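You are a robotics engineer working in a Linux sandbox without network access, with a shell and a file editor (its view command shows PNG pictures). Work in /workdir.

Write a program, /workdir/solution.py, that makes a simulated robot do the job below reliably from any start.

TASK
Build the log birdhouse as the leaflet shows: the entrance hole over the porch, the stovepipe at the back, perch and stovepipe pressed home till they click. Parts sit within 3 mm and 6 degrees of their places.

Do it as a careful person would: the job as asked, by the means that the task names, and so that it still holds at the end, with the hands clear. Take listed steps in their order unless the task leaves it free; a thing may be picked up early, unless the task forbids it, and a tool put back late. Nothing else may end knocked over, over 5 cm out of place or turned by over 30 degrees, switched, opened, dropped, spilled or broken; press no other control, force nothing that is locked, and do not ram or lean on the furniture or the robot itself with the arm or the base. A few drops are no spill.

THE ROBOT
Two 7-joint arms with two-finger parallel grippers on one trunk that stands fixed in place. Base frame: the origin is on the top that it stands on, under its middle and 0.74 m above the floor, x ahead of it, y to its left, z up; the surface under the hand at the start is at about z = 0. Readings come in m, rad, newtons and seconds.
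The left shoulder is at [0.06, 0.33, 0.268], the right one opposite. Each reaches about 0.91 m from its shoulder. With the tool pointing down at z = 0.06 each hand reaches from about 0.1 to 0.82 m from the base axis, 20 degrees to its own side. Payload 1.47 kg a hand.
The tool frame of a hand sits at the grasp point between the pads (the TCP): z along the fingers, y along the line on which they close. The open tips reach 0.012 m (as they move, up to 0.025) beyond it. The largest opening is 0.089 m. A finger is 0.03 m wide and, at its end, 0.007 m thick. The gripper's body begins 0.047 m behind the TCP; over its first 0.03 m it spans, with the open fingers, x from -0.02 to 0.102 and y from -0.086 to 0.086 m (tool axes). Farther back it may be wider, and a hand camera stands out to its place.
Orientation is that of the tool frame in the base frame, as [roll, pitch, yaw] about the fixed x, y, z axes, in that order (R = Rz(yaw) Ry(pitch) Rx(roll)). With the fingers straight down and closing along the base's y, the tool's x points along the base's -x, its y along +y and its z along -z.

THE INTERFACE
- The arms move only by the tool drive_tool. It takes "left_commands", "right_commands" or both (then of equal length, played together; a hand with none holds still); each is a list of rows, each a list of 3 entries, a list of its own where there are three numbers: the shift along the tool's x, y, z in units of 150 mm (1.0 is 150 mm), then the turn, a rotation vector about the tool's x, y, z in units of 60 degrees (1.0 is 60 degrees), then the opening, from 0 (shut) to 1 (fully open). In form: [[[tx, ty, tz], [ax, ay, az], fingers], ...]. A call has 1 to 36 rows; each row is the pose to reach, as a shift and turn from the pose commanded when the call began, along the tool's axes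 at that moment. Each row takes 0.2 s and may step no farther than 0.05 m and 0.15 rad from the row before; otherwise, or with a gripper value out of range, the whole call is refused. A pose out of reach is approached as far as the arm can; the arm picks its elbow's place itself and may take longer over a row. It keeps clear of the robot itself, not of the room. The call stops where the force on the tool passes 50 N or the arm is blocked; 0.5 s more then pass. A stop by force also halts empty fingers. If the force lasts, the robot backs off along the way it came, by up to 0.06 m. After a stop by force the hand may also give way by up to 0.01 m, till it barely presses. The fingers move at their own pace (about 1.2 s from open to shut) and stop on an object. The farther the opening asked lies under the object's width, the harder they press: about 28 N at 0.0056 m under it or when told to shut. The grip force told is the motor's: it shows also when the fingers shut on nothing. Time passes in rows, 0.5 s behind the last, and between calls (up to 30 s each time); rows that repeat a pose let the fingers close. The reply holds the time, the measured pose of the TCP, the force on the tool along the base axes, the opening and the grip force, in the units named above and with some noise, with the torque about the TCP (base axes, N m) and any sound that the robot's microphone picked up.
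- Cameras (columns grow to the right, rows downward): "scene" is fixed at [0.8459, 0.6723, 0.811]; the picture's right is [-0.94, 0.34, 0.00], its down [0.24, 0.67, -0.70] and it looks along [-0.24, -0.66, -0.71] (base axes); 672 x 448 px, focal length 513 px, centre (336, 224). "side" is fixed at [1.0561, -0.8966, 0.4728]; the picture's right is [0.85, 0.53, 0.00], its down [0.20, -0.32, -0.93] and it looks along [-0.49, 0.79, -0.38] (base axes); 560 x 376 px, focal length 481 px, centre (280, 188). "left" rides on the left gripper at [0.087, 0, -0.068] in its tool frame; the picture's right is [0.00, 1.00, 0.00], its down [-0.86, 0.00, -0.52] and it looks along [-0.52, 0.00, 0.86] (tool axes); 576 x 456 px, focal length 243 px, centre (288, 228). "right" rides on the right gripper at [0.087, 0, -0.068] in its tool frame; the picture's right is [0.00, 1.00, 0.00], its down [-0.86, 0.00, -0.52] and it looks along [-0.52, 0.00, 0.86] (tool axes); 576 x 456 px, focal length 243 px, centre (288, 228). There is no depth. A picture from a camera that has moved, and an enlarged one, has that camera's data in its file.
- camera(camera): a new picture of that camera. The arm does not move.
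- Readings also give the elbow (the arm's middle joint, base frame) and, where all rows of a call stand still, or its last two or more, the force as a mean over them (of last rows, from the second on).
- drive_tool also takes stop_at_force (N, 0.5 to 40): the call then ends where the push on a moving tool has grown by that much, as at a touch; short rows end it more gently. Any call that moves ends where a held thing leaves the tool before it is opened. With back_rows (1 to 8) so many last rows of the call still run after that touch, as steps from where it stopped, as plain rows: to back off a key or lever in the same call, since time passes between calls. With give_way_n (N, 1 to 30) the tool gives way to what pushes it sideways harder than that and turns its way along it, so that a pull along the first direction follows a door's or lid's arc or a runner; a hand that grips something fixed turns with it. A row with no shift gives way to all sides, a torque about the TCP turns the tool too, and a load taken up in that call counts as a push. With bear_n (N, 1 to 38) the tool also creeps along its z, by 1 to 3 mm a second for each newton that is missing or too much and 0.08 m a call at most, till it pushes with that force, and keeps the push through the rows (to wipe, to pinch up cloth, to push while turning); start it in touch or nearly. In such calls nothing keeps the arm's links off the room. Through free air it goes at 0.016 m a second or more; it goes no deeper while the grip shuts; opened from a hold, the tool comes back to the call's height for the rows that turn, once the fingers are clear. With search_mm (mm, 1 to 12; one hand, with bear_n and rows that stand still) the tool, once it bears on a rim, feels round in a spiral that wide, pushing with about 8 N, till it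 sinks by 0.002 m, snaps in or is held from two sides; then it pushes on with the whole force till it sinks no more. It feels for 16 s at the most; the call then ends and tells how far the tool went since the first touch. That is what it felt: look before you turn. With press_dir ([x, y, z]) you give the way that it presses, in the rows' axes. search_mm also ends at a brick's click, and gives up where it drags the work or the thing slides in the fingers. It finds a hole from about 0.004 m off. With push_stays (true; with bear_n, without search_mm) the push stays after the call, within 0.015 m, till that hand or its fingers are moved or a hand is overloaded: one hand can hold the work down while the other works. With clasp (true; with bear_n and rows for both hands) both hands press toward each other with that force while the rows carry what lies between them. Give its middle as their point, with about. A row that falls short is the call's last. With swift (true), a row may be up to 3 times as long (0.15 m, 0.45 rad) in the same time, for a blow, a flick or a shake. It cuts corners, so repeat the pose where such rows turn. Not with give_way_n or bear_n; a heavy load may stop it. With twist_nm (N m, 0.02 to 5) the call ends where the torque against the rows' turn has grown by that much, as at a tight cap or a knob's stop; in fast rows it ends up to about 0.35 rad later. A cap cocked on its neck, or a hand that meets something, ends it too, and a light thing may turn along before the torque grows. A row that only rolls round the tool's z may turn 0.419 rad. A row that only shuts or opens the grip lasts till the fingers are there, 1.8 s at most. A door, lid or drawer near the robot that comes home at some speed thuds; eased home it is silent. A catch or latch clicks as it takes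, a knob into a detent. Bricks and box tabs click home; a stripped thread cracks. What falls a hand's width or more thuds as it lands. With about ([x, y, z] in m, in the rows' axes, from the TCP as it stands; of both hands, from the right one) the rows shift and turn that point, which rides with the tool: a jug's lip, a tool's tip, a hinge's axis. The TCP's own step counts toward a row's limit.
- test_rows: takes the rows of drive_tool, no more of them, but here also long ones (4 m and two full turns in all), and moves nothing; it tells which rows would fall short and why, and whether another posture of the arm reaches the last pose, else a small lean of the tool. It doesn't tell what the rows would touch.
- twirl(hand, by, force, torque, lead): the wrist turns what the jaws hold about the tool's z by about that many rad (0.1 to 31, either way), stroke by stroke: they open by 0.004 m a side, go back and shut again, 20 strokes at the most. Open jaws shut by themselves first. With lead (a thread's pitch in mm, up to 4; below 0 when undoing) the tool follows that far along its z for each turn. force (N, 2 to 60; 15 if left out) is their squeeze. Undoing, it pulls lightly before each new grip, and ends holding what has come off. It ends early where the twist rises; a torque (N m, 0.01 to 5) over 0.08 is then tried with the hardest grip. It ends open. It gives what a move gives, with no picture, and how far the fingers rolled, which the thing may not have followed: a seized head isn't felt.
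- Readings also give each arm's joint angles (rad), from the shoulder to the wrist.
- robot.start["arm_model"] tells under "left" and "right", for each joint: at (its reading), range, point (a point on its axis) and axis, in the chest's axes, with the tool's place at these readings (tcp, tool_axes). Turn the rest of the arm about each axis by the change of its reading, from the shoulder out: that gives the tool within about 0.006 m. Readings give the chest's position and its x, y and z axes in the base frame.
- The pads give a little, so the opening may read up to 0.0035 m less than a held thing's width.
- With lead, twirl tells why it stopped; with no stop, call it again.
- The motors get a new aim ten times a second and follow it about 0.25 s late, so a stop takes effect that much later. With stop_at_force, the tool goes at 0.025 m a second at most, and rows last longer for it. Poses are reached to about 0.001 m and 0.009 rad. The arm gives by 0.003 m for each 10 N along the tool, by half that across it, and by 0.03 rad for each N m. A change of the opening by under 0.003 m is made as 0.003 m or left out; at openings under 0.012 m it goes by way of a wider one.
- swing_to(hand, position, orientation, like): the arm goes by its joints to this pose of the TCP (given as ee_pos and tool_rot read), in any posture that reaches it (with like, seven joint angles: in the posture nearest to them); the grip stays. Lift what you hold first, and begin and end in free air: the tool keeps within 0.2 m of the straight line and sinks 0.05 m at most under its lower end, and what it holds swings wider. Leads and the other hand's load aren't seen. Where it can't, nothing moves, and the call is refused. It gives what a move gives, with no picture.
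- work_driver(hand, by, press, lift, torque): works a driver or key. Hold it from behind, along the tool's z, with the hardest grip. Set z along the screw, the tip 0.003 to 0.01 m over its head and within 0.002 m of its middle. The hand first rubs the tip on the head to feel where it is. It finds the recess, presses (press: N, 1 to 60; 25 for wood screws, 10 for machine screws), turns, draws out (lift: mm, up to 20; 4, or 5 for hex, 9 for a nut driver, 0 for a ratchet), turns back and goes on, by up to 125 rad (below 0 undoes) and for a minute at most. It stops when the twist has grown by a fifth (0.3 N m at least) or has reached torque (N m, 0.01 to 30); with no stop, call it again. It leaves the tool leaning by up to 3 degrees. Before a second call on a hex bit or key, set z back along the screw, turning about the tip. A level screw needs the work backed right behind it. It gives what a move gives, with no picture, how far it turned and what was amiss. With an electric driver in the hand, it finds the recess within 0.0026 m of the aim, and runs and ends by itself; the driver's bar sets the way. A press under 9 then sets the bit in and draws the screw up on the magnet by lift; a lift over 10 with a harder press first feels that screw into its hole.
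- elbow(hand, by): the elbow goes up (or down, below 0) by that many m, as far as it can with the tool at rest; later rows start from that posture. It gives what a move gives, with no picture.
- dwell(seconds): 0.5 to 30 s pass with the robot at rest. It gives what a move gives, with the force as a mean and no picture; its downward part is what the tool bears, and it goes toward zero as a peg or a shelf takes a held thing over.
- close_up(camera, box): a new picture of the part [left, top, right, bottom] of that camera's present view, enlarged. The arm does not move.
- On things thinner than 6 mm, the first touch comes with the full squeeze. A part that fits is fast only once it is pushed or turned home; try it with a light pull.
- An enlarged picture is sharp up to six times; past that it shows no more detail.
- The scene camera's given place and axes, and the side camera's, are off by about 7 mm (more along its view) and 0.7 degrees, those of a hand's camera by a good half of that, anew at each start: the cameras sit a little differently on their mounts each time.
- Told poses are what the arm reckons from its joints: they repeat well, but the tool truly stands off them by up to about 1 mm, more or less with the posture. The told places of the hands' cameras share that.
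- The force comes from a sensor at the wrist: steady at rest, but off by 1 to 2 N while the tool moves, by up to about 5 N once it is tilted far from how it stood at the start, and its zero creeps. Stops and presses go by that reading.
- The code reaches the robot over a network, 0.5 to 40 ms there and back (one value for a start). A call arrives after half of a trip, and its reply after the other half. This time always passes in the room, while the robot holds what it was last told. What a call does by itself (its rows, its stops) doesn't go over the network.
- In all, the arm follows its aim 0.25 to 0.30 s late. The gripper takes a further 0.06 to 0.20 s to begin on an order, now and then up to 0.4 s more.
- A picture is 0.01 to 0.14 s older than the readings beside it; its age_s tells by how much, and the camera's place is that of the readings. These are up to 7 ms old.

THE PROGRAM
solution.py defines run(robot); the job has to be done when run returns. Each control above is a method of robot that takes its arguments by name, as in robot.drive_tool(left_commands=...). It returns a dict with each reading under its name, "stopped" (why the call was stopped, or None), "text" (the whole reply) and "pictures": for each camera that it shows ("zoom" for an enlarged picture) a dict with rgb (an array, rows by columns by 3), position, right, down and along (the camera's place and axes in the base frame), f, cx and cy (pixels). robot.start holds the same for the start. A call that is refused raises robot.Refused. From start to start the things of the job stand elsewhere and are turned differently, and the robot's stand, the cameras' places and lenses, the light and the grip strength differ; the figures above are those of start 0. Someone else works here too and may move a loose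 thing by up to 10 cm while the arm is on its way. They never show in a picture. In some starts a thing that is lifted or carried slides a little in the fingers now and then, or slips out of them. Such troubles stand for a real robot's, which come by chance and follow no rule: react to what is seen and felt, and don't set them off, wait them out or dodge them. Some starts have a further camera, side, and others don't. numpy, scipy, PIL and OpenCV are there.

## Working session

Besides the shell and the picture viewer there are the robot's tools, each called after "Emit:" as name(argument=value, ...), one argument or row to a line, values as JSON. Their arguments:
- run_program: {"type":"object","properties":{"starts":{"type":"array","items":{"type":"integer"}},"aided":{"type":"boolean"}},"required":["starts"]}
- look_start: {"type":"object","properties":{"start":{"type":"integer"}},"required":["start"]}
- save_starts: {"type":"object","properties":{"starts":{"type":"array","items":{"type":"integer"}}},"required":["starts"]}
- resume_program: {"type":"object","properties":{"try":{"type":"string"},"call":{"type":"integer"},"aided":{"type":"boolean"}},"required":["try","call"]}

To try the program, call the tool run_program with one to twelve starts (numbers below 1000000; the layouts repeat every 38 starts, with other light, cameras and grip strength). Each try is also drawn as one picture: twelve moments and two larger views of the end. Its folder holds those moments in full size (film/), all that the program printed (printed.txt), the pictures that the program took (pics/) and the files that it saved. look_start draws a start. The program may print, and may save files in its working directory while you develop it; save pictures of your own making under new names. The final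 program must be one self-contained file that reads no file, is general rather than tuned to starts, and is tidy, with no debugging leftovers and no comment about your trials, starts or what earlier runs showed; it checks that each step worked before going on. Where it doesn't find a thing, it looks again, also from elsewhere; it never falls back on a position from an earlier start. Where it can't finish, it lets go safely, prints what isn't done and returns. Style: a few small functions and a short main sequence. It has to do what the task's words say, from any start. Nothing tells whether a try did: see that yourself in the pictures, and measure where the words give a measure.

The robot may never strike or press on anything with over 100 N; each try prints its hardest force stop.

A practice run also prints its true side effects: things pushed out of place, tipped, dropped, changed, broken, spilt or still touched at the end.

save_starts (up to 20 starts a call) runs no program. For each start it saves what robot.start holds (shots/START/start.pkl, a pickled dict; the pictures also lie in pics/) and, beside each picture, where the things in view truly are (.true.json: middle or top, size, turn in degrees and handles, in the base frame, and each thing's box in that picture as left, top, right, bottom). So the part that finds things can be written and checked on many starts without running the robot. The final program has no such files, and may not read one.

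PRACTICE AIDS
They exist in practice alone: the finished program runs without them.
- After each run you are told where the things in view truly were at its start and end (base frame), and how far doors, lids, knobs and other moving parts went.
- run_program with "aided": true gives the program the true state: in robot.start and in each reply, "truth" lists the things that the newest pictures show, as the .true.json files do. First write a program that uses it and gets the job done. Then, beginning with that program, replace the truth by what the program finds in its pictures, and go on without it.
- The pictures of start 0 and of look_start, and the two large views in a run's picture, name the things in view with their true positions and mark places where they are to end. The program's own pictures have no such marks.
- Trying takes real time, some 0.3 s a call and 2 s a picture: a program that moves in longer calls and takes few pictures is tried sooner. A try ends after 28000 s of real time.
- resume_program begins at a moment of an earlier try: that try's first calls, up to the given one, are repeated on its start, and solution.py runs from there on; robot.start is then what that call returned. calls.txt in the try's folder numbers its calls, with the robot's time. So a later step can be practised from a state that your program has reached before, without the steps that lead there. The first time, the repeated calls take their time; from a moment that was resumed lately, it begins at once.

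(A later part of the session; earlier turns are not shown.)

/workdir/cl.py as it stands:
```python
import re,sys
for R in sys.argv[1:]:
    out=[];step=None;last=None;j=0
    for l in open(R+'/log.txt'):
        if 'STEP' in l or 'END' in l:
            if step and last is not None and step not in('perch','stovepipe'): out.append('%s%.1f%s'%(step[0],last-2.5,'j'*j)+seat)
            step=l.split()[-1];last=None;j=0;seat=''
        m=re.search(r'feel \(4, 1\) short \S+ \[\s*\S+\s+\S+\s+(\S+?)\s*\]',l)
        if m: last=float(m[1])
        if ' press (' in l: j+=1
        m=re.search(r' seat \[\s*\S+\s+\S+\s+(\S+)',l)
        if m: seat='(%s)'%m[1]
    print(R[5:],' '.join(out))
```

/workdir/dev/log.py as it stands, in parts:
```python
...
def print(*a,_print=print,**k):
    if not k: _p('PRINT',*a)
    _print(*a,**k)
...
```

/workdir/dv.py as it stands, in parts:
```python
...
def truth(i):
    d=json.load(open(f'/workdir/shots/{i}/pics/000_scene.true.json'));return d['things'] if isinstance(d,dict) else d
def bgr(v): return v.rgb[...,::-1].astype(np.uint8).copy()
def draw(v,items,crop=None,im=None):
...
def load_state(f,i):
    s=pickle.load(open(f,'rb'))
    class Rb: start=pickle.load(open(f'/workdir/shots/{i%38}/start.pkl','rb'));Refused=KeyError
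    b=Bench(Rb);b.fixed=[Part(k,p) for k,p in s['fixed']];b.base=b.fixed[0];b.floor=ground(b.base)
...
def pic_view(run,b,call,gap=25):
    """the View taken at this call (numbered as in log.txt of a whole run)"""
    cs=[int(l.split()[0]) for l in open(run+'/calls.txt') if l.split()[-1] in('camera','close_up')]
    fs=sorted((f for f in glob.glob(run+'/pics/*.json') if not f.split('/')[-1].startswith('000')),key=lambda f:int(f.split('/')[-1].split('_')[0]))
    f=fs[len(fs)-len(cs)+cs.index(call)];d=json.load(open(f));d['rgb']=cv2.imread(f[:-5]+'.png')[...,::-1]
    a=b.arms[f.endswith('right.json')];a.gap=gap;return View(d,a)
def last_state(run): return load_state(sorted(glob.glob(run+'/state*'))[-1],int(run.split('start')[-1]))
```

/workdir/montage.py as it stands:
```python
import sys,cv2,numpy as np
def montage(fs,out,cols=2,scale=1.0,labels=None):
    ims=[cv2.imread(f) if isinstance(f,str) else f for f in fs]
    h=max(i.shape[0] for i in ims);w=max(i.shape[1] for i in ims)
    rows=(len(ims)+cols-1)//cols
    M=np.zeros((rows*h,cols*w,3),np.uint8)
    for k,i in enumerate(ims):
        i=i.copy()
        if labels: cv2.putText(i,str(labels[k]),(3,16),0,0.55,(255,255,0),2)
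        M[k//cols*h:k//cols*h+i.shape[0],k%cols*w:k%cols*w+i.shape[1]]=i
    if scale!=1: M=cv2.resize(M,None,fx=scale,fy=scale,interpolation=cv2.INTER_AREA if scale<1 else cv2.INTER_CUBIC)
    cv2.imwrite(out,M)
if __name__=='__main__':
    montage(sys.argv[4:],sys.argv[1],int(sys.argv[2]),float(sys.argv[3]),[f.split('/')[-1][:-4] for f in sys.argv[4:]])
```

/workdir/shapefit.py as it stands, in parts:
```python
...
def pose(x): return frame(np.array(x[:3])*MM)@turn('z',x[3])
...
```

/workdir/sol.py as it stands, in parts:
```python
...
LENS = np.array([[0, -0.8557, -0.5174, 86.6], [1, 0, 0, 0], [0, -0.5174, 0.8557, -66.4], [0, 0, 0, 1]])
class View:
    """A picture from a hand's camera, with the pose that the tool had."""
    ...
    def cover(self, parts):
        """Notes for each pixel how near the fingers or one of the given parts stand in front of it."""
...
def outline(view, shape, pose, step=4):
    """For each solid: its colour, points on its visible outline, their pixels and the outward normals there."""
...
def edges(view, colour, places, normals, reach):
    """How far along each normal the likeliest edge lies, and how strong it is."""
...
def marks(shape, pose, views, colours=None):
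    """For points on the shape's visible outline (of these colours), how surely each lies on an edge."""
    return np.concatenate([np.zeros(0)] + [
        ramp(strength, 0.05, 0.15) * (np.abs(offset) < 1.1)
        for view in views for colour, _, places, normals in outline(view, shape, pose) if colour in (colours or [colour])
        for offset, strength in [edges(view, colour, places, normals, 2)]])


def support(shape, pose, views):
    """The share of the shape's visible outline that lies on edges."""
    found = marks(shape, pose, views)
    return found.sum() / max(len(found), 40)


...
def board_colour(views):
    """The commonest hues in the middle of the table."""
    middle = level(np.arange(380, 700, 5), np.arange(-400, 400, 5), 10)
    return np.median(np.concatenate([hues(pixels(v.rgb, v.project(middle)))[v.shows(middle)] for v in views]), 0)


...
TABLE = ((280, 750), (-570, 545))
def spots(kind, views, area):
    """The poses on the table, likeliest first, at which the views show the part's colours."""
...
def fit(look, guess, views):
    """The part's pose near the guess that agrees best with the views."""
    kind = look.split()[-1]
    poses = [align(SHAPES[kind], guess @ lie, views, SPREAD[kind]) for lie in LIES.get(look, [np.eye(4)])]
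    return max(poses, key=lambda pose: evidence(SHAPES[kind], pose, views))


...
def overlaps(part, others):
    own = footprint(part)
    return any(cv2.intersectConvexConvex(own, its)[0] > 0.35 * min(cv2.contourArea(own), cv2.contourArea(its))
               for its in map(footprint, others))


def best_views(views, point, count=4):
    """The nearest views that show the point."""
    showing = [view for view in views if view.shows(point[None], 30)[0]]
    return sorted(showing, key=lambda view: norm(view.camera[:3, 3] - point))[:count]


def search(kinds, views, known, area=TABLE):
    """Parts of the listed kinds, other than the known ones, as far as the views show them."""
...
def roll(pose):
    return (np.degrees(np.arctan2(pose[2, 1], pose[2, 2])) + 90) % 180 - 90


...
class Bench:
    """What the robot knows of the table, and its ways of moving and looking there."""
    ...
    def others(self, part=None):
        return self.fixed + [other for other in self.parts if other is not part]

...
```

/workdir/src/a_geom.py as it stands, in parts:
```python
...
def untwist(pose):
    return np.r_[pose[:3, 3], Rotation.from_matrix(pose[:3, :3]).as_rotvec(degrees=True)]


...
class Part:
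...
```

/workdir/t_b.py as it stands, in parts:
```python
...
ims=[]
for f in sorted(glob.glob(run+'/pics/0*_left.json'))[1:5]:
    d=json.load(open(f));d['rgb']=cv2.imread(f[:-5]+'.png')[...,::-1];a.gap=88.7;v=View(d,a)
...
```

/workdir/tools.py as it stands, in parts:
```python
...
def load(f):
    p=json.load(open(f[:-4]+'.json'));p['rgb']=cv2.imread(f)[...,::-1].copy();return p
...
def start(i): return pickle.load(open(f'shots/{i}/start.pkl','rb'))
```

View /workdir/v/b5.png

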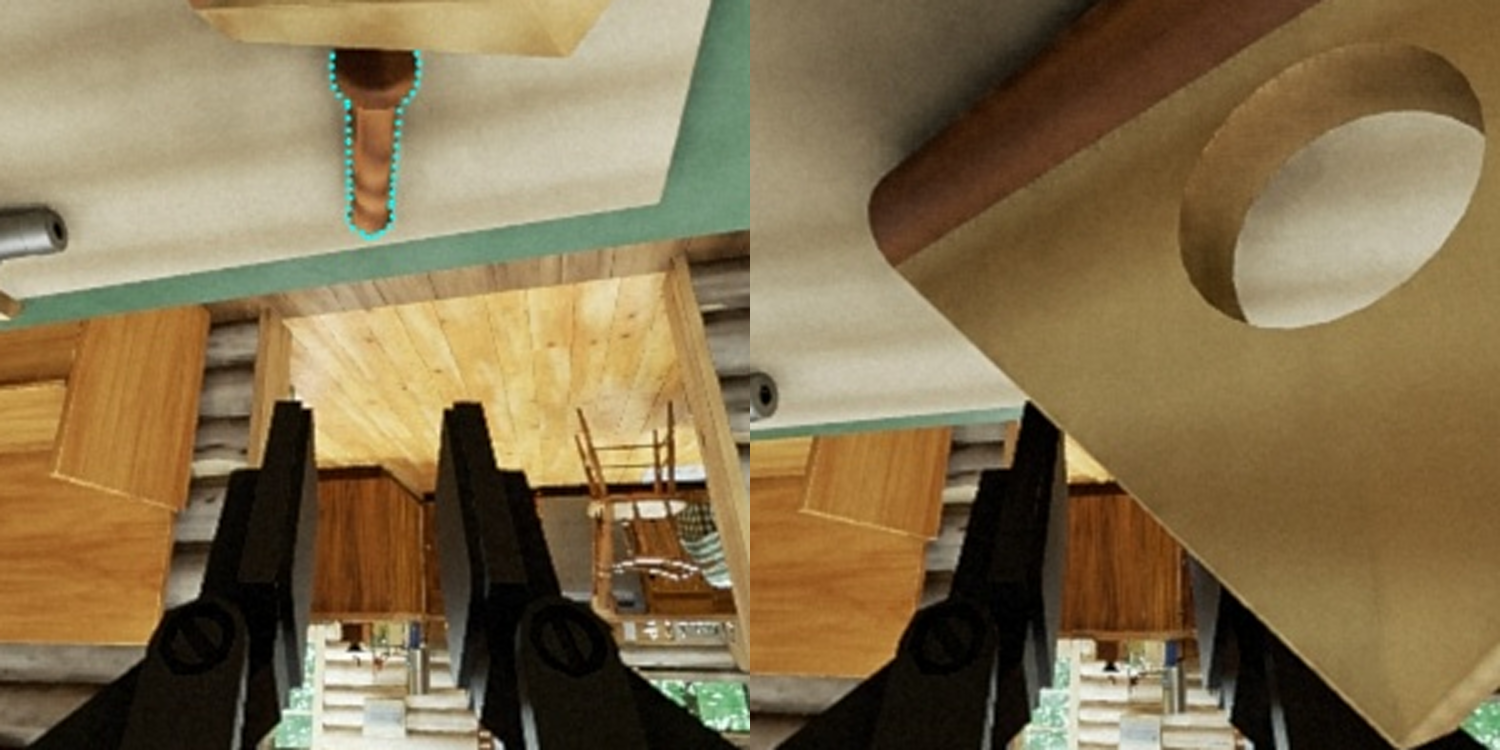

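```bash
cd /workdir; cat > t_b2.py <<'E'
from dv import *
run=sys.argv[1];i=int(run.split('start')[-1])
class Rb: start=pickle.load(open(f'/workdir/shots/{i%38}/start.pkl','rb'));Refused=KeyError
b=Bench(Rb);a=b.arms[0]
f=sorted(glob.glob(run+'/pics/0*_left.json'))[1]
d=json.load(open(f));d['rgb']=cv2.imread(f[:-5]+'.png')[...,::-1];a.gap=88.7;v=View(d,a)
a.board_colour=board_colour([v])
p=search(['base'],[v],[],((380,580),(-160,160)))[0]
for colour,_,places,normals in outline(v,p.shape,p.pose):
    o,s=edges(v,colour,places,normals,2);print(colour,o.round(1),s.round(2))
cv2.imwrite('v/b5.png',draw(v,[(p.shape,p.pose)],900))
E
python3 t_b2.py runs/035_start5; grep -n "STEP entrance" runs/035_start7/log.txt; awk '/STEP entrance/{f=1} f' runs/035_start7/log.txt | cut -c1-200 | head -70
```

```text
hole [ 1.9 -0.5 -2.2 -1.6 -0.4 -1.  -1.  -1.3 -0.5  1.3  0.6  1.7] [0.15 0.14 0.   0.02 0.02 0.01 0.01 0.01 0.02 0.02 0.33 0.15]
bark [ 0.2 -2.2 -0.3  0.1 -0.2 -0.1 -0.1 -0.1 -0.   0.   0.1 -1.4 -2.2  0.  -0.2  0.   0.3  0.1 -0.2 -0.1  0.2 -0.2 -2.2 -0.8] [0.01 0.   0.57 0.66 0.65 0.67 0.7  0.68 0.81 0.88 0.81 0.05 0.   0.69 0.48 0.47 0.58 0.69 0.61 0.4  0.56 0.45 0.   0.1 ]
bark [-1.1  0.1 -0.9 -1.1 -0.1 -0.1 -0.2 -0.   0.1  0.2  0.1  0.1  0.3  0.4  1.  -1.8 -0.7 -1.8 -0.  -0.   0.  -0.  -0.2  0.   0.1  0.3  0.2  0.2  0.2 -0.5 -2.2 -0.3] [0.08 0.06 0.   0.37 0.61 0.66 0.62 0.73 0.67 0.69 0.8  0.8  0.62 0.69 0.71 0.   0.04 0.   0.75 0.74 0.77 0.77 0.74 0.66 0.73 0.6  0.8  0.8  0.79 0.58 0.   0.04]
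bark [ 0.4 -2.2  1.8  0.7  0.3  0.4  0.7  0.4  0.2 -0.4  2.1  1.4 -0.9  0.2  0.   0.2  0.2  0.   0.1] [0.4  0.   0.19 0.42 0.58 0.36 0.3  0.54 0.62 0.24 0.01 0.06 0.15 0.53 0.67 0.58 0.43 0.59 0.65]
bark [-1.8  0.5  0.5  0.1  0.   0.3 -0.1 -0.8  1.2 -2.2 -1.3 -0.2  0.4  0.   0.1  0.3  0.  -1.9  0.4] [0.02 0.57 0.58 0.7  0.6  0.49 0.48 0.28 0.04 0.   0.49 0.56 0.47 0.45 0.55 0.32 0.34 0.1  0.52]
271: 515  744s STEP entrance gable
 515  744s STEP entrance gable
 524  755s  refine gable True sup 0.80 [-0.1  0.7 -0.2  0.   0.   0. ] z 19.4 roll 0
 524  755s  rim 0.04 [518.  249.1]
 530  763s  refine gable True sup 0.75 [ 0.1  1.6 -0.2 -0.   0.  -0.3] z 19.5 roll -0
 530  763s  rim 0.43 [465.7 135.6]
 530  763s FETCH gable left w10 cost 0.3 at [465.7 135.6  19.5] to [513.6   0.2  96.8] tilt 0/0 G [ 0.   0.  60.8] open 20 real 1335
 533  767s  refine gable True sup 0.93 [ 0.  -0.5  0.3 -0.  -0.   0.2] z 19.7 roll -0
 535  768s  refine gable True sup 0.95 [ 0.1  0.  -0.   0.  -0.  -0. ] z 19.7 roll -0
 536  770s  feel (6,) short 0.0 [ 0.1  0.2 -0.1] F [ 0.2 -0.4  0.5]
 537  772s  feel (4, 1) short 0.0 [-0.1  0.4 -0.6] F [ 0.3  0.  -0.1]
 540  775s  inhand None gap 10.0 sup 0.97 slip [ 0.3 -0.1  0.  -0.  -0.3  0. ] vs goal [-134.7  -47.8  -66.    -0.2   -0.    90.4]
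 540  775s  fetched None gap 10.0 q3 -0.09
 544  779s   bed [0.  0.5] 10 0.19
 544  779s  inhand None gap 10.0 sup 0.93 slip [ 0.4  0.1 -0.1  0.  -0.3  0.1] vs goal [ 0.2  0.1 26.1  0.2 -0.4  0.1]
 546  781s   bed [0.1 0.2] 10 0.20
 546  781s  inhand None gap 10.0 sup 0.89 slip [ 0.   0.  -0.1  0.  -0.1  0. ] vs goal [-0.2  0.  21.7 -0.1 -0.2 -0.3]
 549  785s  feel (3.5, 1.5) short 0.0 [-0.5 -0.6 -0.4] F [ 0.3 -0.2 -0.4]
 550  786s  feel (8,) short 0.0 [-0.5 -0.7 -0.4] F [ 0.4 -0.2 -0.3]
 551  788s  feel (4, 1) short 6.8 [-0.  -0.6  6.7] F [ 0.  -0.3  1.3]
 552  791s  press (1.2,) None [514.   -0.4 161.6] [0.7 0.4 4.5]
 553  793s  press (1.8,) None [514.3  -0.6 161.4] [-0.7  0.9  6.2]
 554  796s  press (2.4,) None [514.4  -0.7 161.4] [ 0.9 -0.4  5.7]
 555  799s  press (1.5,) None [514.5  -0.8 161.4] [-0.1  0.8  6.3]
 556  802s  press (2.1,) None [514.5  -0.9 161.4] [ 0.9 -0.4  5.5]
 556  802s PRINT entrance gable: the gable did not go all the way down
 560  811s  feel (8,) short 0.0 [-0.1  0.1  0.1] F [ 0.5 -0.4 -0.3]
 561  813s  feel (4, 1) short 5.4 [ 0.3 -0.1  5.3] F [0.2 0.  1.3]
 561  813s LOSE gable [480.4 160.   22.6]
 570  824s FOUND; missing [] [('ga', 742, -165, 11, -79)]
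 570  824s PRINT entrance gable: the fingers cannot get at the entrance gable
 570  824s PRINT entrance gable: the fingers cannot get at the entrance gable
 570  824s PRINT entrance gable: the fingers cannot get at the entrance gable
 570  824s PRINT entrance gable: the fingers cannot get at the entrance gable
 570  824s PRINT entrance gable: the fingers cannot get at the entrance gable
 570  824s PRINT Stopped: the entrance gable could not be put in. Not put in: entrance gable, plain gable, roof, stovepipe.
 573  839s PRINT END real 1590 leant 0
```

View /workdir/v/b5.png

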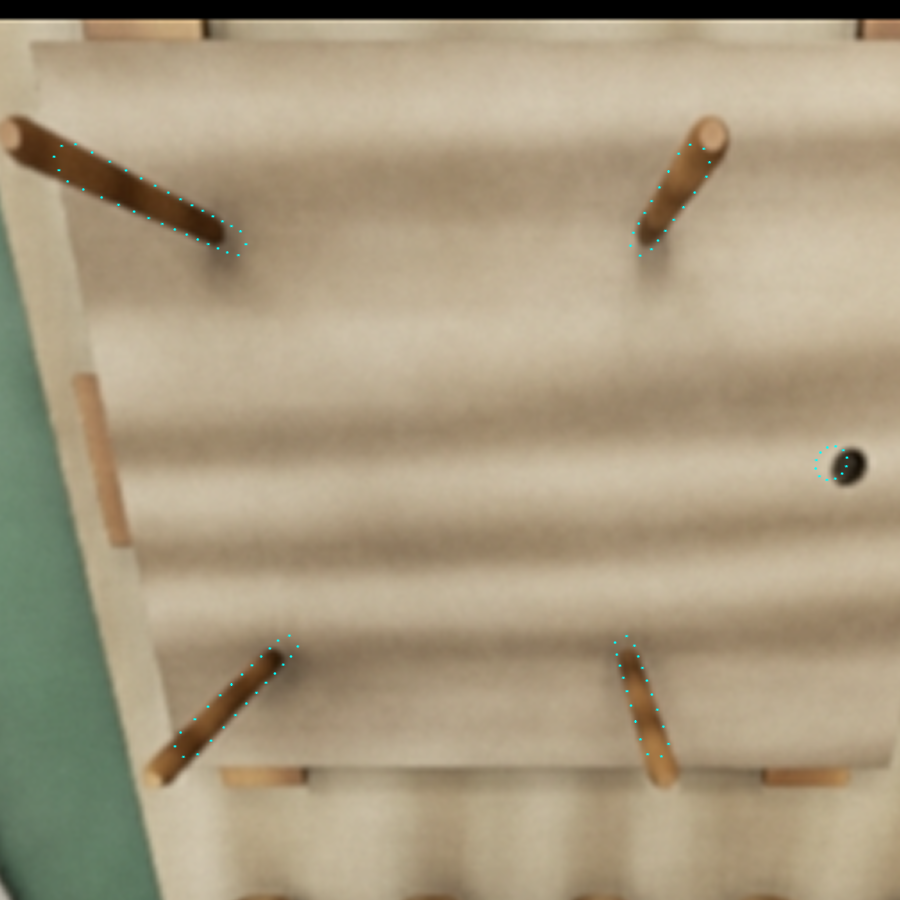

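```bash
cd /workdir; cat > t_h.py <<'E'
from dv import *
for i in range(20):
    t=truth(i);s=pickle.load(open(f'shots/{i}/start.pkl','rb'))
    print(i,sorted({(x['name'][:4],round(x['centre'][2]*1000)) for x in t}),s['chest position'],[round(s['pictures'][n]['f'],1) for n in('left','right')])
for f in sorted(glob.glob('runs/0*_start*/state00[3-7]*.pkl')):
    s=pickle.load(open(f,'rb'));print(f,[untwist(inv(LENS)@s['arms'][n][0]) for n in('left','right')],s['arms']['right'][1])
E
python3 t_h.py
```

```text
0 [('entr', 49), ('notc', 20), ('plai', 49), ('spli', 11), ('spli', 14)] [0.0002, 0.0, 0.2679] [243.1, 243.1]
1 [('entr', 49), ('notc', 20), ('plai', 49), ('spli', 14)] [-0.0, 0.0, 0.2679] [243.1, 243.1]
2 [('entr', 49), ('notc', 19), ('notc', 20), ('plai', 49), ('spli', 14)] [-0.0001, 0.0, 0.2679] [243.1, 243.1]
3 [('entr', 49), ('notc', 11), ('notc', 20), ('plai', 49), ('spli', 14)] [0.0001, 0.0001, 0.268] [243.1, 243.1]
4 [('entr', 49), ('notc', 11), ('notc', 20), ('plai', 49), ('spli', 14)] [-0.0, -0.0, 0.2681] [243.1, 243.1]
5 [('entr', 49), ('notc', 20), ('plai', 49), ('spli', 14)] [-0.0001, 0.0001, 0.2681] [243.1, 243.1]
6 [('entr', 49), ('notc', 19), ('notc', 20), ('plai', 49), ('spli', 14)] [0.0001, -0.0001, 0.2679] [243.1, 243.1]
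7 [('entr', 49), ('notc', 20), ('plai', 49), ('spli', 14)] [-0.0001, -0.0001, 0.2678] [243.1, 243.1]
8 [('entr', 49), ('notc', 20), ('plai', 49), ('spli', 14)] [0.0, 0.0001, 0.268] [243.1, 243.1]
9 [('entr', 49), ('notc', 20), ('plai', 49), ('spli', 12), ('spli', 14)] [0.0002, 0.0, 0.2679] [243.1, 243.1]
10 [('entr', 49), ('notc', 20), ('plai', 49), ('spli', 14)] [0.0001, 0.0002, 0.268] [243.1, 243.1]
11 [('entr', 49), ('notc', 11), ('notc', 20), ('plai', 49), ('spli', 14)] [-0.0001, 0.0001, 0.268] [243.1, 243.1]
12 [('entr', 49), ('notc', 11), ('notc', 20), ('plai', 49), ('spli', 14)] [-0.0, 0.0001, 0.2681] [243.1, 243.1]
13 [('entr', 49), ('notc', 20), ('plai', 49), ('spli', 14)] [-0.0002, -0.0001, 0.2679] [243.1, 243.1]
14 [('entr', 49), ('notc', 11), ('notc', 20), ('plai', 49), ('spli', 14)] [0.0001, -0.0002, 0.2681] [243.1, 243.1]
15 [('entr', 49), ('notc', 11), ('notc', 20), ('plai', 49), ('spli', 14)] [0.0001, 0.0001, 0.268] [243.1, 243.1]
16 [('entr', 49), ('notc', 11), ('notc', 20), ('plai', 49), ('spli', 14)] [-0.0001, 0.0002, 0.268] [243.1, 243.1]
17 [('entr', 49), ('notc', 20), ('plai', 49), ('spli', 14)] [0.0001, -0.0, 0.2681] [243.1, 243.1]
18 [('entr', 49), ('notc', 11), ('notc', 18), ('notc', 20), ('plai', 49), ('spli', 14)] [0.0001, -0.0002, 0.2681] [243.1, 243.1]
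19 [('entr', 49), ('notc', 19), ('notc', 20), ('plai', 49), ('spli', 14)] [0.0002, 0.0, 0.268] [243.1, 243.1]
runs/014_start15/state0049.pkl [array([-1.54, -1.45, -1.96,  0.15, -0.07, -0.11]), array([ 0.49, -3.25,  0.27,  0.02,  0.18,  0.17])] [-1.8   0.74 -0.  ]
runs/014_start15/state0067.pkl [array([-1.54, -1.45, -1.96,  0.15, -0.07, -0.11]), array([ 0.49, -3.25,  0.27,  0.02,  0.18,  0.17])] [-1.8   0.74 -0.  ]
runs/015_start15/state0049.pkl [array([-1.56, -1.57, -1.92,  0.13, -0.07, -0.1 ]), array([ 0.46, -3.24,  0.33,  0.02,  0.19,  0.16])] [-1.78  0.74 -0.  ]
runs/015_start15/state0073.pkl [array([-1.56, -1.57, -1.92,  0.13, -0.07, -0.1 ]), array([ 0.46, -3.24,  0.33,  0.02,  0.19,  0.16])] [-1.78  0.74 -0.  ]
runs/015_start2/state0049.pkl [array([-2.25,  0.51,  4.53, -0.05, -0.03, -0.07]), array([ 7.39, -3.19,  1.88,  0.1 ,  0.  ,  0.26])] [ 0.28 -0.95 -0.  ]
runs/017_start15/state0061.pkl [array([-1.57, -1.72, -1.94,  0.1 , -0.03, -0.09]), array([ 0.49, -3.15,  0.27,  0.03,  0.17,  0.16])] [-1.79  0.62 -0.  ]
runs/017_start2/state0065.pkl [array([-2.07,  0.44,  4.28, -0.13, -0.06, -0.11]), array([ 7.51, -3.19,  1.94,  0.08, -0.04,  0.28])] [ 0.19 -1.05 -0.  ]
runs/018_start15/state0061.pkl [array([-1.51, -1.64, -1.97,  0.11, -0.07, -0.1 ]), array([ 0.57, -3.16,  0.17,  0.02,  0.17,  0.15])] [-1.78  0.56 -0.  ]
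runs/018_start2/state0063.pkl [array([-2.16,  0.49,  4.2 , -0.13, -0.07, -0.11]), array([ 7.44, -3.31,  2.08,  0.08, -0.04,  0.26])] [ 0.02 -0.92 -0.  ]
runs/019_start15/state0061.pkl [array([-1.68, -1.67, -2.02,  0.1 , -0.04, -0.09]), array([ 0.52, -3.06,  0.29,  0.04,  0.17,  0.16])] [-1.83  0.9  -0.  ]
runs/019_start2/state0061.pkl [array([-2.08,  0.52,  4.36, -0.1 , -0.06, -0.11]), array([ 7.34, -3.16,  1.87,  0.09, -0.03,  0.27])] [ 0.17 -1.13 -0.  ]
runs/019_start4/state0059.pkl [array([-1.89,  5.09,  1.61,  0.42, -0.23, -0.3 ]), array([-3.31, -5.46,  8.09,  0.54,  0.16, -0.  ])] [-0.32  1.22 -0.01]
runs/019_start9/state0061.pkl [array([-2.1 ,  2.76, -4.49, -0.35,  0.12,  0.04]), array([ 1.81, -0.16, -4.03, -0.25,  0.21,  0.24])] [ 0.67 -0.03  0.  ]
runs/022_start15/state0067.pkl [array([-1.65, -1.64, -1.97,  0.12, -0.03, -0.08]), array([ 0.49, -3.05,  0.22,  0.03,  0.19,  0.17])] [-1.77  0.59 -0.  ]
runs/022_start2/state0066.pkl [array([-2.28,  0.73,  4.36, -0.06, -0.04, -0.07]), array([ 7.5 , -3.12,  1.82,  0.1 , -0.03,  0.28])] [ 0.13 -1.02 -0.  ]
runs/022_start3/state0068.pkl [array([-1.46, -0.89, -0.26, -0.27,  0.05, -0.  ]), array([-2.27,  0.54, -0.65, -0.23, -0.25, -0.33])] [0.28 1.78 0.  ]
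runs/022_start4/state0066.pkl [array([-1.75,  5.04,  1.63,  0.42, -0.23, -0.29]), array([-3.36, -5.1 ,  7.97,  0.59,  0.19,  0.  ])] [-0.59  1.16 -0.01]
runs/033_start15/state0057.pkl [array([-1.65, -1.64, -1.97,  0.12, -0.03, -0.08]), array([ 0.49, -3.05,  0.22,  0.03,  0.19,  0.17])] [-1.77  0.59 -0.  ]
runs/034_start0/state0067.pkl [array([-0.12,  0.2 ,  5.99, -0.62,  0.12,  0.1 ]), array([-3.74, -0.09, -1.66, -0.24,  0.09, -0.06])] [-0.69 -1.88  0.  ]
runs/034_start16/state0067.pkl [array([-0.5 , -3.03, -0.11,  0.03, -0.31, -0.3 ]), array([-1.54, -0.01,  6.63, -0.09, -0.09, -0.17])] [ 0.52 -1.09 -0.  ]
runs/034_start18/state0068.pkl [array([ 0.3 , -2.09,  1.05, -0.11,  0.02,  0.04]), array([-0.62,  4.8 ,  2.31,  0.01, -0.12, -0.13])] [1.4  0.11 0.  ]
runs/034_start9/state0067.pkl [array([-2.18,  2.76, -4.38, -0.33,  0.12,  0.01]), array([ 1.96,  0.07, -4.  , -0.19,  0.17,  0.26])] [0.95 0.13 0.  ]
runs/035_start1/state0068.pkl [array([ 0.32, -0.51,  2.94, -0.48, -0.4 , -0.27]), array([-2.05,  0.52,  5.06, -0.26,  0.01, -0.  ])] [ 0.82 -1.13  0.  ]
runs/035_start11/state0067.pkl [array([-1.31,  4.89, -3.47, -0.35, -0.11, -0.15]), array([-1.17, -1.17,  1.84,  0.25,  0.07,  0.03])] [-1.14 -0.83 -0.  ]
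runs/035_start12/state0068.pkl [array([-1.79, -1.85,  2.48, -0.48,  0.12,  0.05]), array([-0.07, -1.19,  2.49, -0.17,  0.19,  0.16])] [-1.53  0.96 -0.  ]
runs/035_start7/state0067.pkl [array([-3.65,  0.72,  1.12, -0.31,  0.03, -0.12]), array([ 2.97,  1.81, -5.26, -0.2 , -0.03,  0.08])] [1.23 0.28 0.  ]
runs/035_start8/state0067.pkl [array([-0.17, -2.07,  1.78,  0.26,  0.28,  0.24]), array([-2.23,  2.81, -4.57, -0.2 , -0.18, -0.27])] [-0.48 -1.08  0.  ]
```

```bash
cd /workdir; python3 cl.py runs/035_start7 runs/035_start8 runs/035_start11 runs/035_start1; grep -n -B14 -A12 "log did not go all" runs/035_start7/log.txt | cut -c1-170; ls runs/035_start7/pics | tail -12; ls runs/035_start7/film
```

```text
035_start7 s-0.2(-0.5) s-0.2(0.1) l3.3j(0.1) l-0.3(-0.3) l0.4(-0.3) l0.0(-0.1) l-1.2(-0.6) l0.4(0.1) l0.2(-0.1) l-0.3(0.3) l-0.6(-0.2) l4.7jj(0.1) l4.9jjjjjjjj(-0.2) l4.5jj(0.1) g2.8jjjjj
035_start8 s0.7(-0.1) s0.4(-0.4) l-0.2(0.) l-0.1(-0.3) l0.1(-0.1) l0.1(-0.1) l-0.2(-0.1) l0.5(-0.1) l0.3(0.2) l5.6j(0.4) l-0.1(0.) l3.6j(-0.5) l4.9j(0.4) l5.4j(0.8) g1.2(0.4) g-1.1(0.5) r1.2(-0.1)
035_start11 s-0.6(-0.5) s-0.1(-0.2) l-0.3(-0.3) l0.2(-0.3) l-0.9(-0.5) l-0.7(-0.3) l0.3(-0.1) l0.2(-0.1) l4.8jjj(0.2) l0.6(0.2) l4.6j(-0.1) l-0.3(0.1) l-0.1(-0.) l0.2(0.6) g2.0(0.3) g5.6j(0.1) r0.3(-0.7)
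035_start1 s-0.2(0.4) s0.8(0.4) l-0.9(-0.5) l-0.3(-0.1) l5.0j(0.2) l-0.7(0.1) l-0.3(-0.1) l-1.3(-0.5) l1.0(0.7) l-0.2(0.4) l-0.1(-0.) l-0.4(-0.) l0.7(0.4) l-0.3(0.3) g4.2j(0.3) g1.3(0.4) r1.6(-0.2)
218- 436  629s  inhand None gap 21.9 sup 0.95 slip [-0.2  0.1 -0.8  1.4  0.2 -0. ] vs goal [-151.1  418.4  -54.5    1.3   -0.7  -90. ]
219- 436  629s  fetched None gap 21.9 q3 -0.55
220- 441  636s   bed [ 0.6 -1. ] 23 0.49
221- 441  636s  inhand None gap 21.9 sup 0.90 slip [ 0.1 -0.1 -0.4 -1.7 -0.1  0.1] vs goal [-0.   0.  37.5 -1.5  0.  -0.1]
222- 443  637s   bed [ 0.5 -0.9] 25 0.52
223- 443  637s  inhand None gap 21.9 sup 0.93 slip [ 0.1  0.  -0.3  0.4 -0.2 -0. ] vs goal [ 0.7 -0.4 33.1  0.2 -0.3 -0.1]
224- 446  642s  feel (3.5, 1.5) short 0.0 [ 0.5 -0.3 -0.6] F [ 0.1 -1.   0.4]
225- 447  643s  feel (8,) short 0.0 [ 0.4 -0.4 -0.4] F [ 0.1 -0.5 -0.1]
226- 448  645s  feel (4, 1) short 7.7 [ 0.4 -0.3  7.7] F [-0.1 -0.5  0.8]
227- 449  647s  press (1.2,) None [466.5  48.2 111.4] [-1.6 -1.7  5.5]
228- 450  650s  press (1.8,) None [466.9  48.2 109.3] [-0.5 -1.1  7. ]
229- 451  653s  press (2.4,) None [467.   48.5 109.2] [-1.5 -1.7  8.2]
230- 452  656s  press (1.5,) None [467.1  48.5 109.2] [-1.4 -1.8  8.4]
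231- 453  658s  press (2.1,) None [466.8  48.9 109.2] [-1.2 -1.5  8.1]
232: 453  658s PRINT log: the log did not go all the way down
233- 457  667s  feel (8,) short 0.0 [0.3 0.  0.5] F [ 0.  -0.2 -0.6]
234- 458  669s  feel (4, 1) short 3.6 [1.1 0.  3.4] F [ 0.3 -0.2  1. ]
235- 460  672s FETCH log right w22 cost 0.7 at [ 551.2 -150.    20.7] to [465.6  48.3  85.9] tilt 0/0 G [-0.  -0.  19.4] open 32 real 1094
236- 463  674s  refine log True sup 0.89 [ 1.5 -0.2 -1.   0.1 -0.2 -0.1] z 19.7 roll -0
237- 465  675s  refine log True sup 0.87 [ 0.1 -0.1 -0.   0.  -0.   0. ] z 19.7 roll -0
238- 466  678s  feel (6,) short 0.0 [-0.2  0.4 -0.2] F [ 0.3 -0.3 -0.3]
239- 467  679s  feel (4, 1) short 0.0 [-0.7  0.4 -0.6] F [-0.1 -0.3 -0.1]
240- 470  682s  inhand None gap 21.9 sup 0.85 slip [-0.4  0.1 -0.7  1.1 -0.   0. ] vs goal [-83.7 197.7 -54.7   1.    0.1  -0. ]
241- 470  682s  fetched None gap 21.9 q3 -0.11
242- 474  688s   bed [ 0.1 -0.8] 24 0.39
243- 474  688s  inhand None gap 21.9 sup 0.90 slip [-0.  -0.1 -0.4 -1.1 -0.2  0. ] vs goal [ 0.4  0.3 37.2 -0.9 -0.2  0.1]
244- 476  689s   bed [ 0.2 -0.8] 27 0.51
583_left.json
583_left.png
589_left.json
589_left.png
593_left.json
593_left.png
595_left.json
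595_left.png
617_left.json
617_left.png
620_left.json
620_left.png
00_0s.png
01_26s.png
02_62s.png
03_115s.png
04_160s.png
05_199s.png
06_278s.png
07_347s.png
08_480s.png
09_592s.png
10_770s.png
11_839s.png
```

View /workdir/runs/035_start7/film.png

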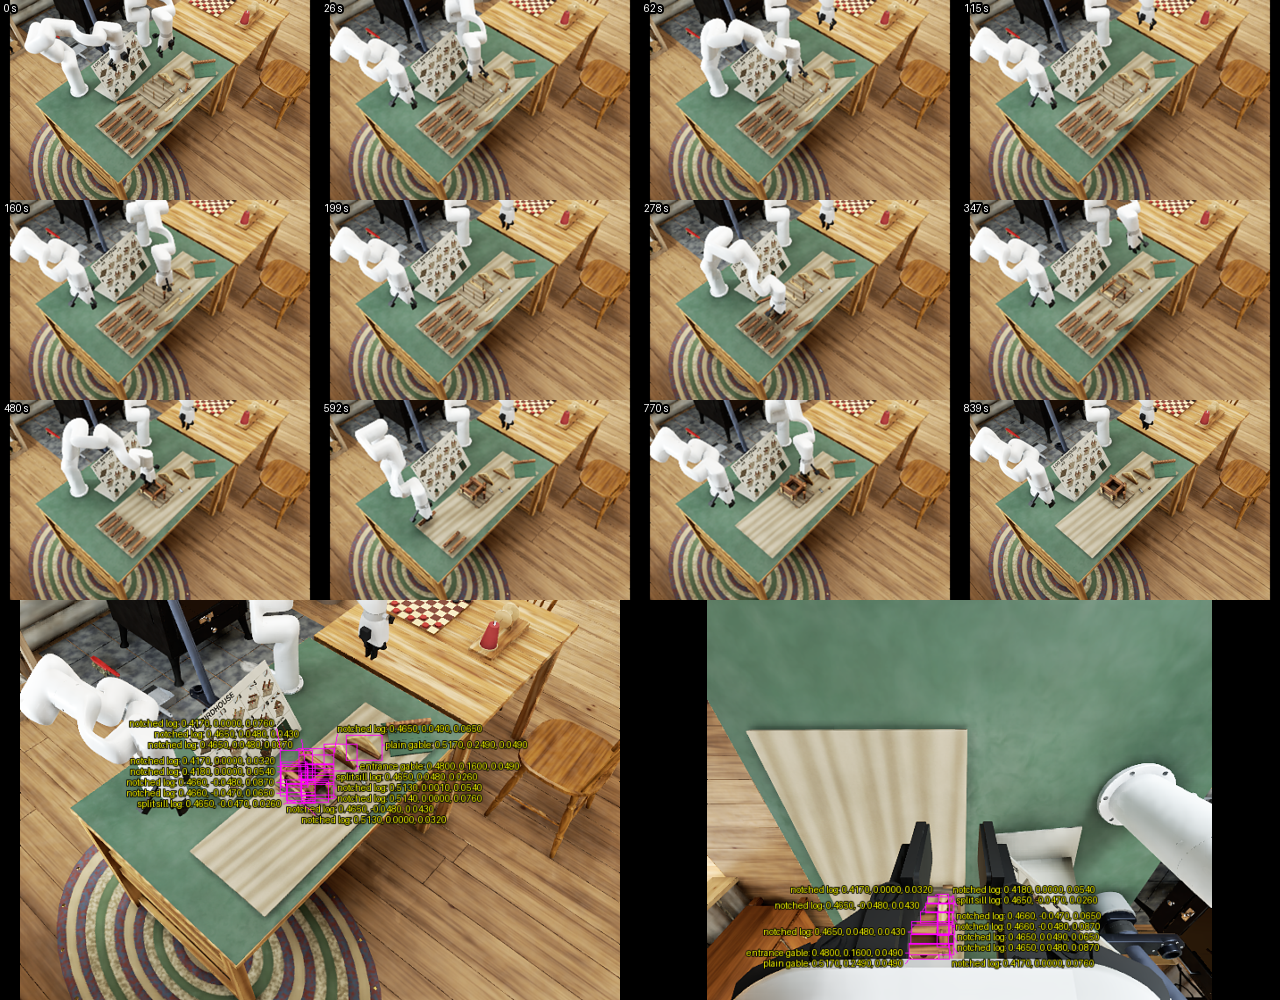

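```bash
cd /workdir; tail -22 runs/035_start7/calls.txt; cat > t_h.py <<'E'
from dv import *
run='runs/035_start7';b=last_state(run)
cs=[int(l.split()[0]) for l in open(run+'/calls.txt') if l.split()[-1]=='camera'][-2:]
vs=[pic_view(run,b,c,16) for c in cs]
g=[p for p in b.parts if p.kind=='gable' and p.pose[1,3]<200][0];b.parts.remove(g)
known=b.others()
for v in vs: v.cover(known)
ims=[bgr(v) for v in vs]
for look in ('gable','fallen gable'):
    for s,guess in spots(look,vs,TABLE)[:5]:
        near=best_views(vs,guess[:3,3]);T=fit(look,guess,near)
        print(look,round(s,2),untwist(guess)[[0,1,5]],'->',T[:3,3],round(roll(T)),'sup %.2f'%support(g.shape,T,near),len(marks(g.shape,T,near)),overlaps(Part('gable',T),known))
for p in search(['gable'],vs,known):
    print(p.pose[:3,3]);ims=[draw(v,[(p.shape,p.pose)],im=im) for v,im in zip(vs,ims)]
cv2.imwrite('v/b5.png',np.hstack(ims))
E
python3 t_h.py
```

```text
552 790.7 s drive_tool
553 793.4 s drive_tool
554 796.2 s drive_tool
555 798.9 s drive_tool
556 801.7 s drive_tool
557 803.0 s drive_tool
558 805.4 s swing_to
559 806.3 s drive_tool
560 810.7 s drive_tool
561 812.7 s drive_tool
562 814.2 s drive_tool
563 815.4 s drive_tool
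564 816.2 s drive_tool
565 819.1 s swing_to
566 820.1 s drive_tool
567 820.1 s camera
568 822.1 s swing_to
569 823.9 s drive_tool
570 823.9 s camera
571 836.0 s swing_to
572 837.3 s swing_to
573 839.0 s drive_tool
gable 0.79 [ 739. -125.  100.] -> [ 740.32 -126.66   21.43] 0 sup 0.43 65 False
gable 0.43 [513. 159.   5.] -> [511.86 159.83  19.86] -1 sup 0.49 261 False
gable 0.42 [495. 161. 165.] -> [496.75 166.18  19.85] -1 sup 0.30 261 False
gable 0.38 [521. 241. 175.] -> [517.72 244.86  18.81] 1 sup 0.35 205 True
gable 0.34 [ 697. -103.  105.] -> [ 695.7  -103.5    18.77] 0 sup 0.21 77 False
fallen gable 0.51 [ 734. -178.   -5.] -> [ 734.34 -190.33   22.58] 65 sup 0.51 39 False
fallen gable 0.38 [478. 170. -90.] -> [479.96 171.36  18.41] 65 sup 0.37 221 False
fallen gable 0.38 [ 738. -116.    0.] -> [ 738.46 -106.45   21.03] 66 sup 0.57 88 False
fallen gable 0.35 [738. -62.   0.] -> [740.72 -74.67  20.97] -86 sup 0.42 154 False
fallen gable 0.31 [512. 118.  55.] -> [520.18 112.88  18.97] 65 sup 0.32 205 False
[ 740.38 -124.63   21.42]
```

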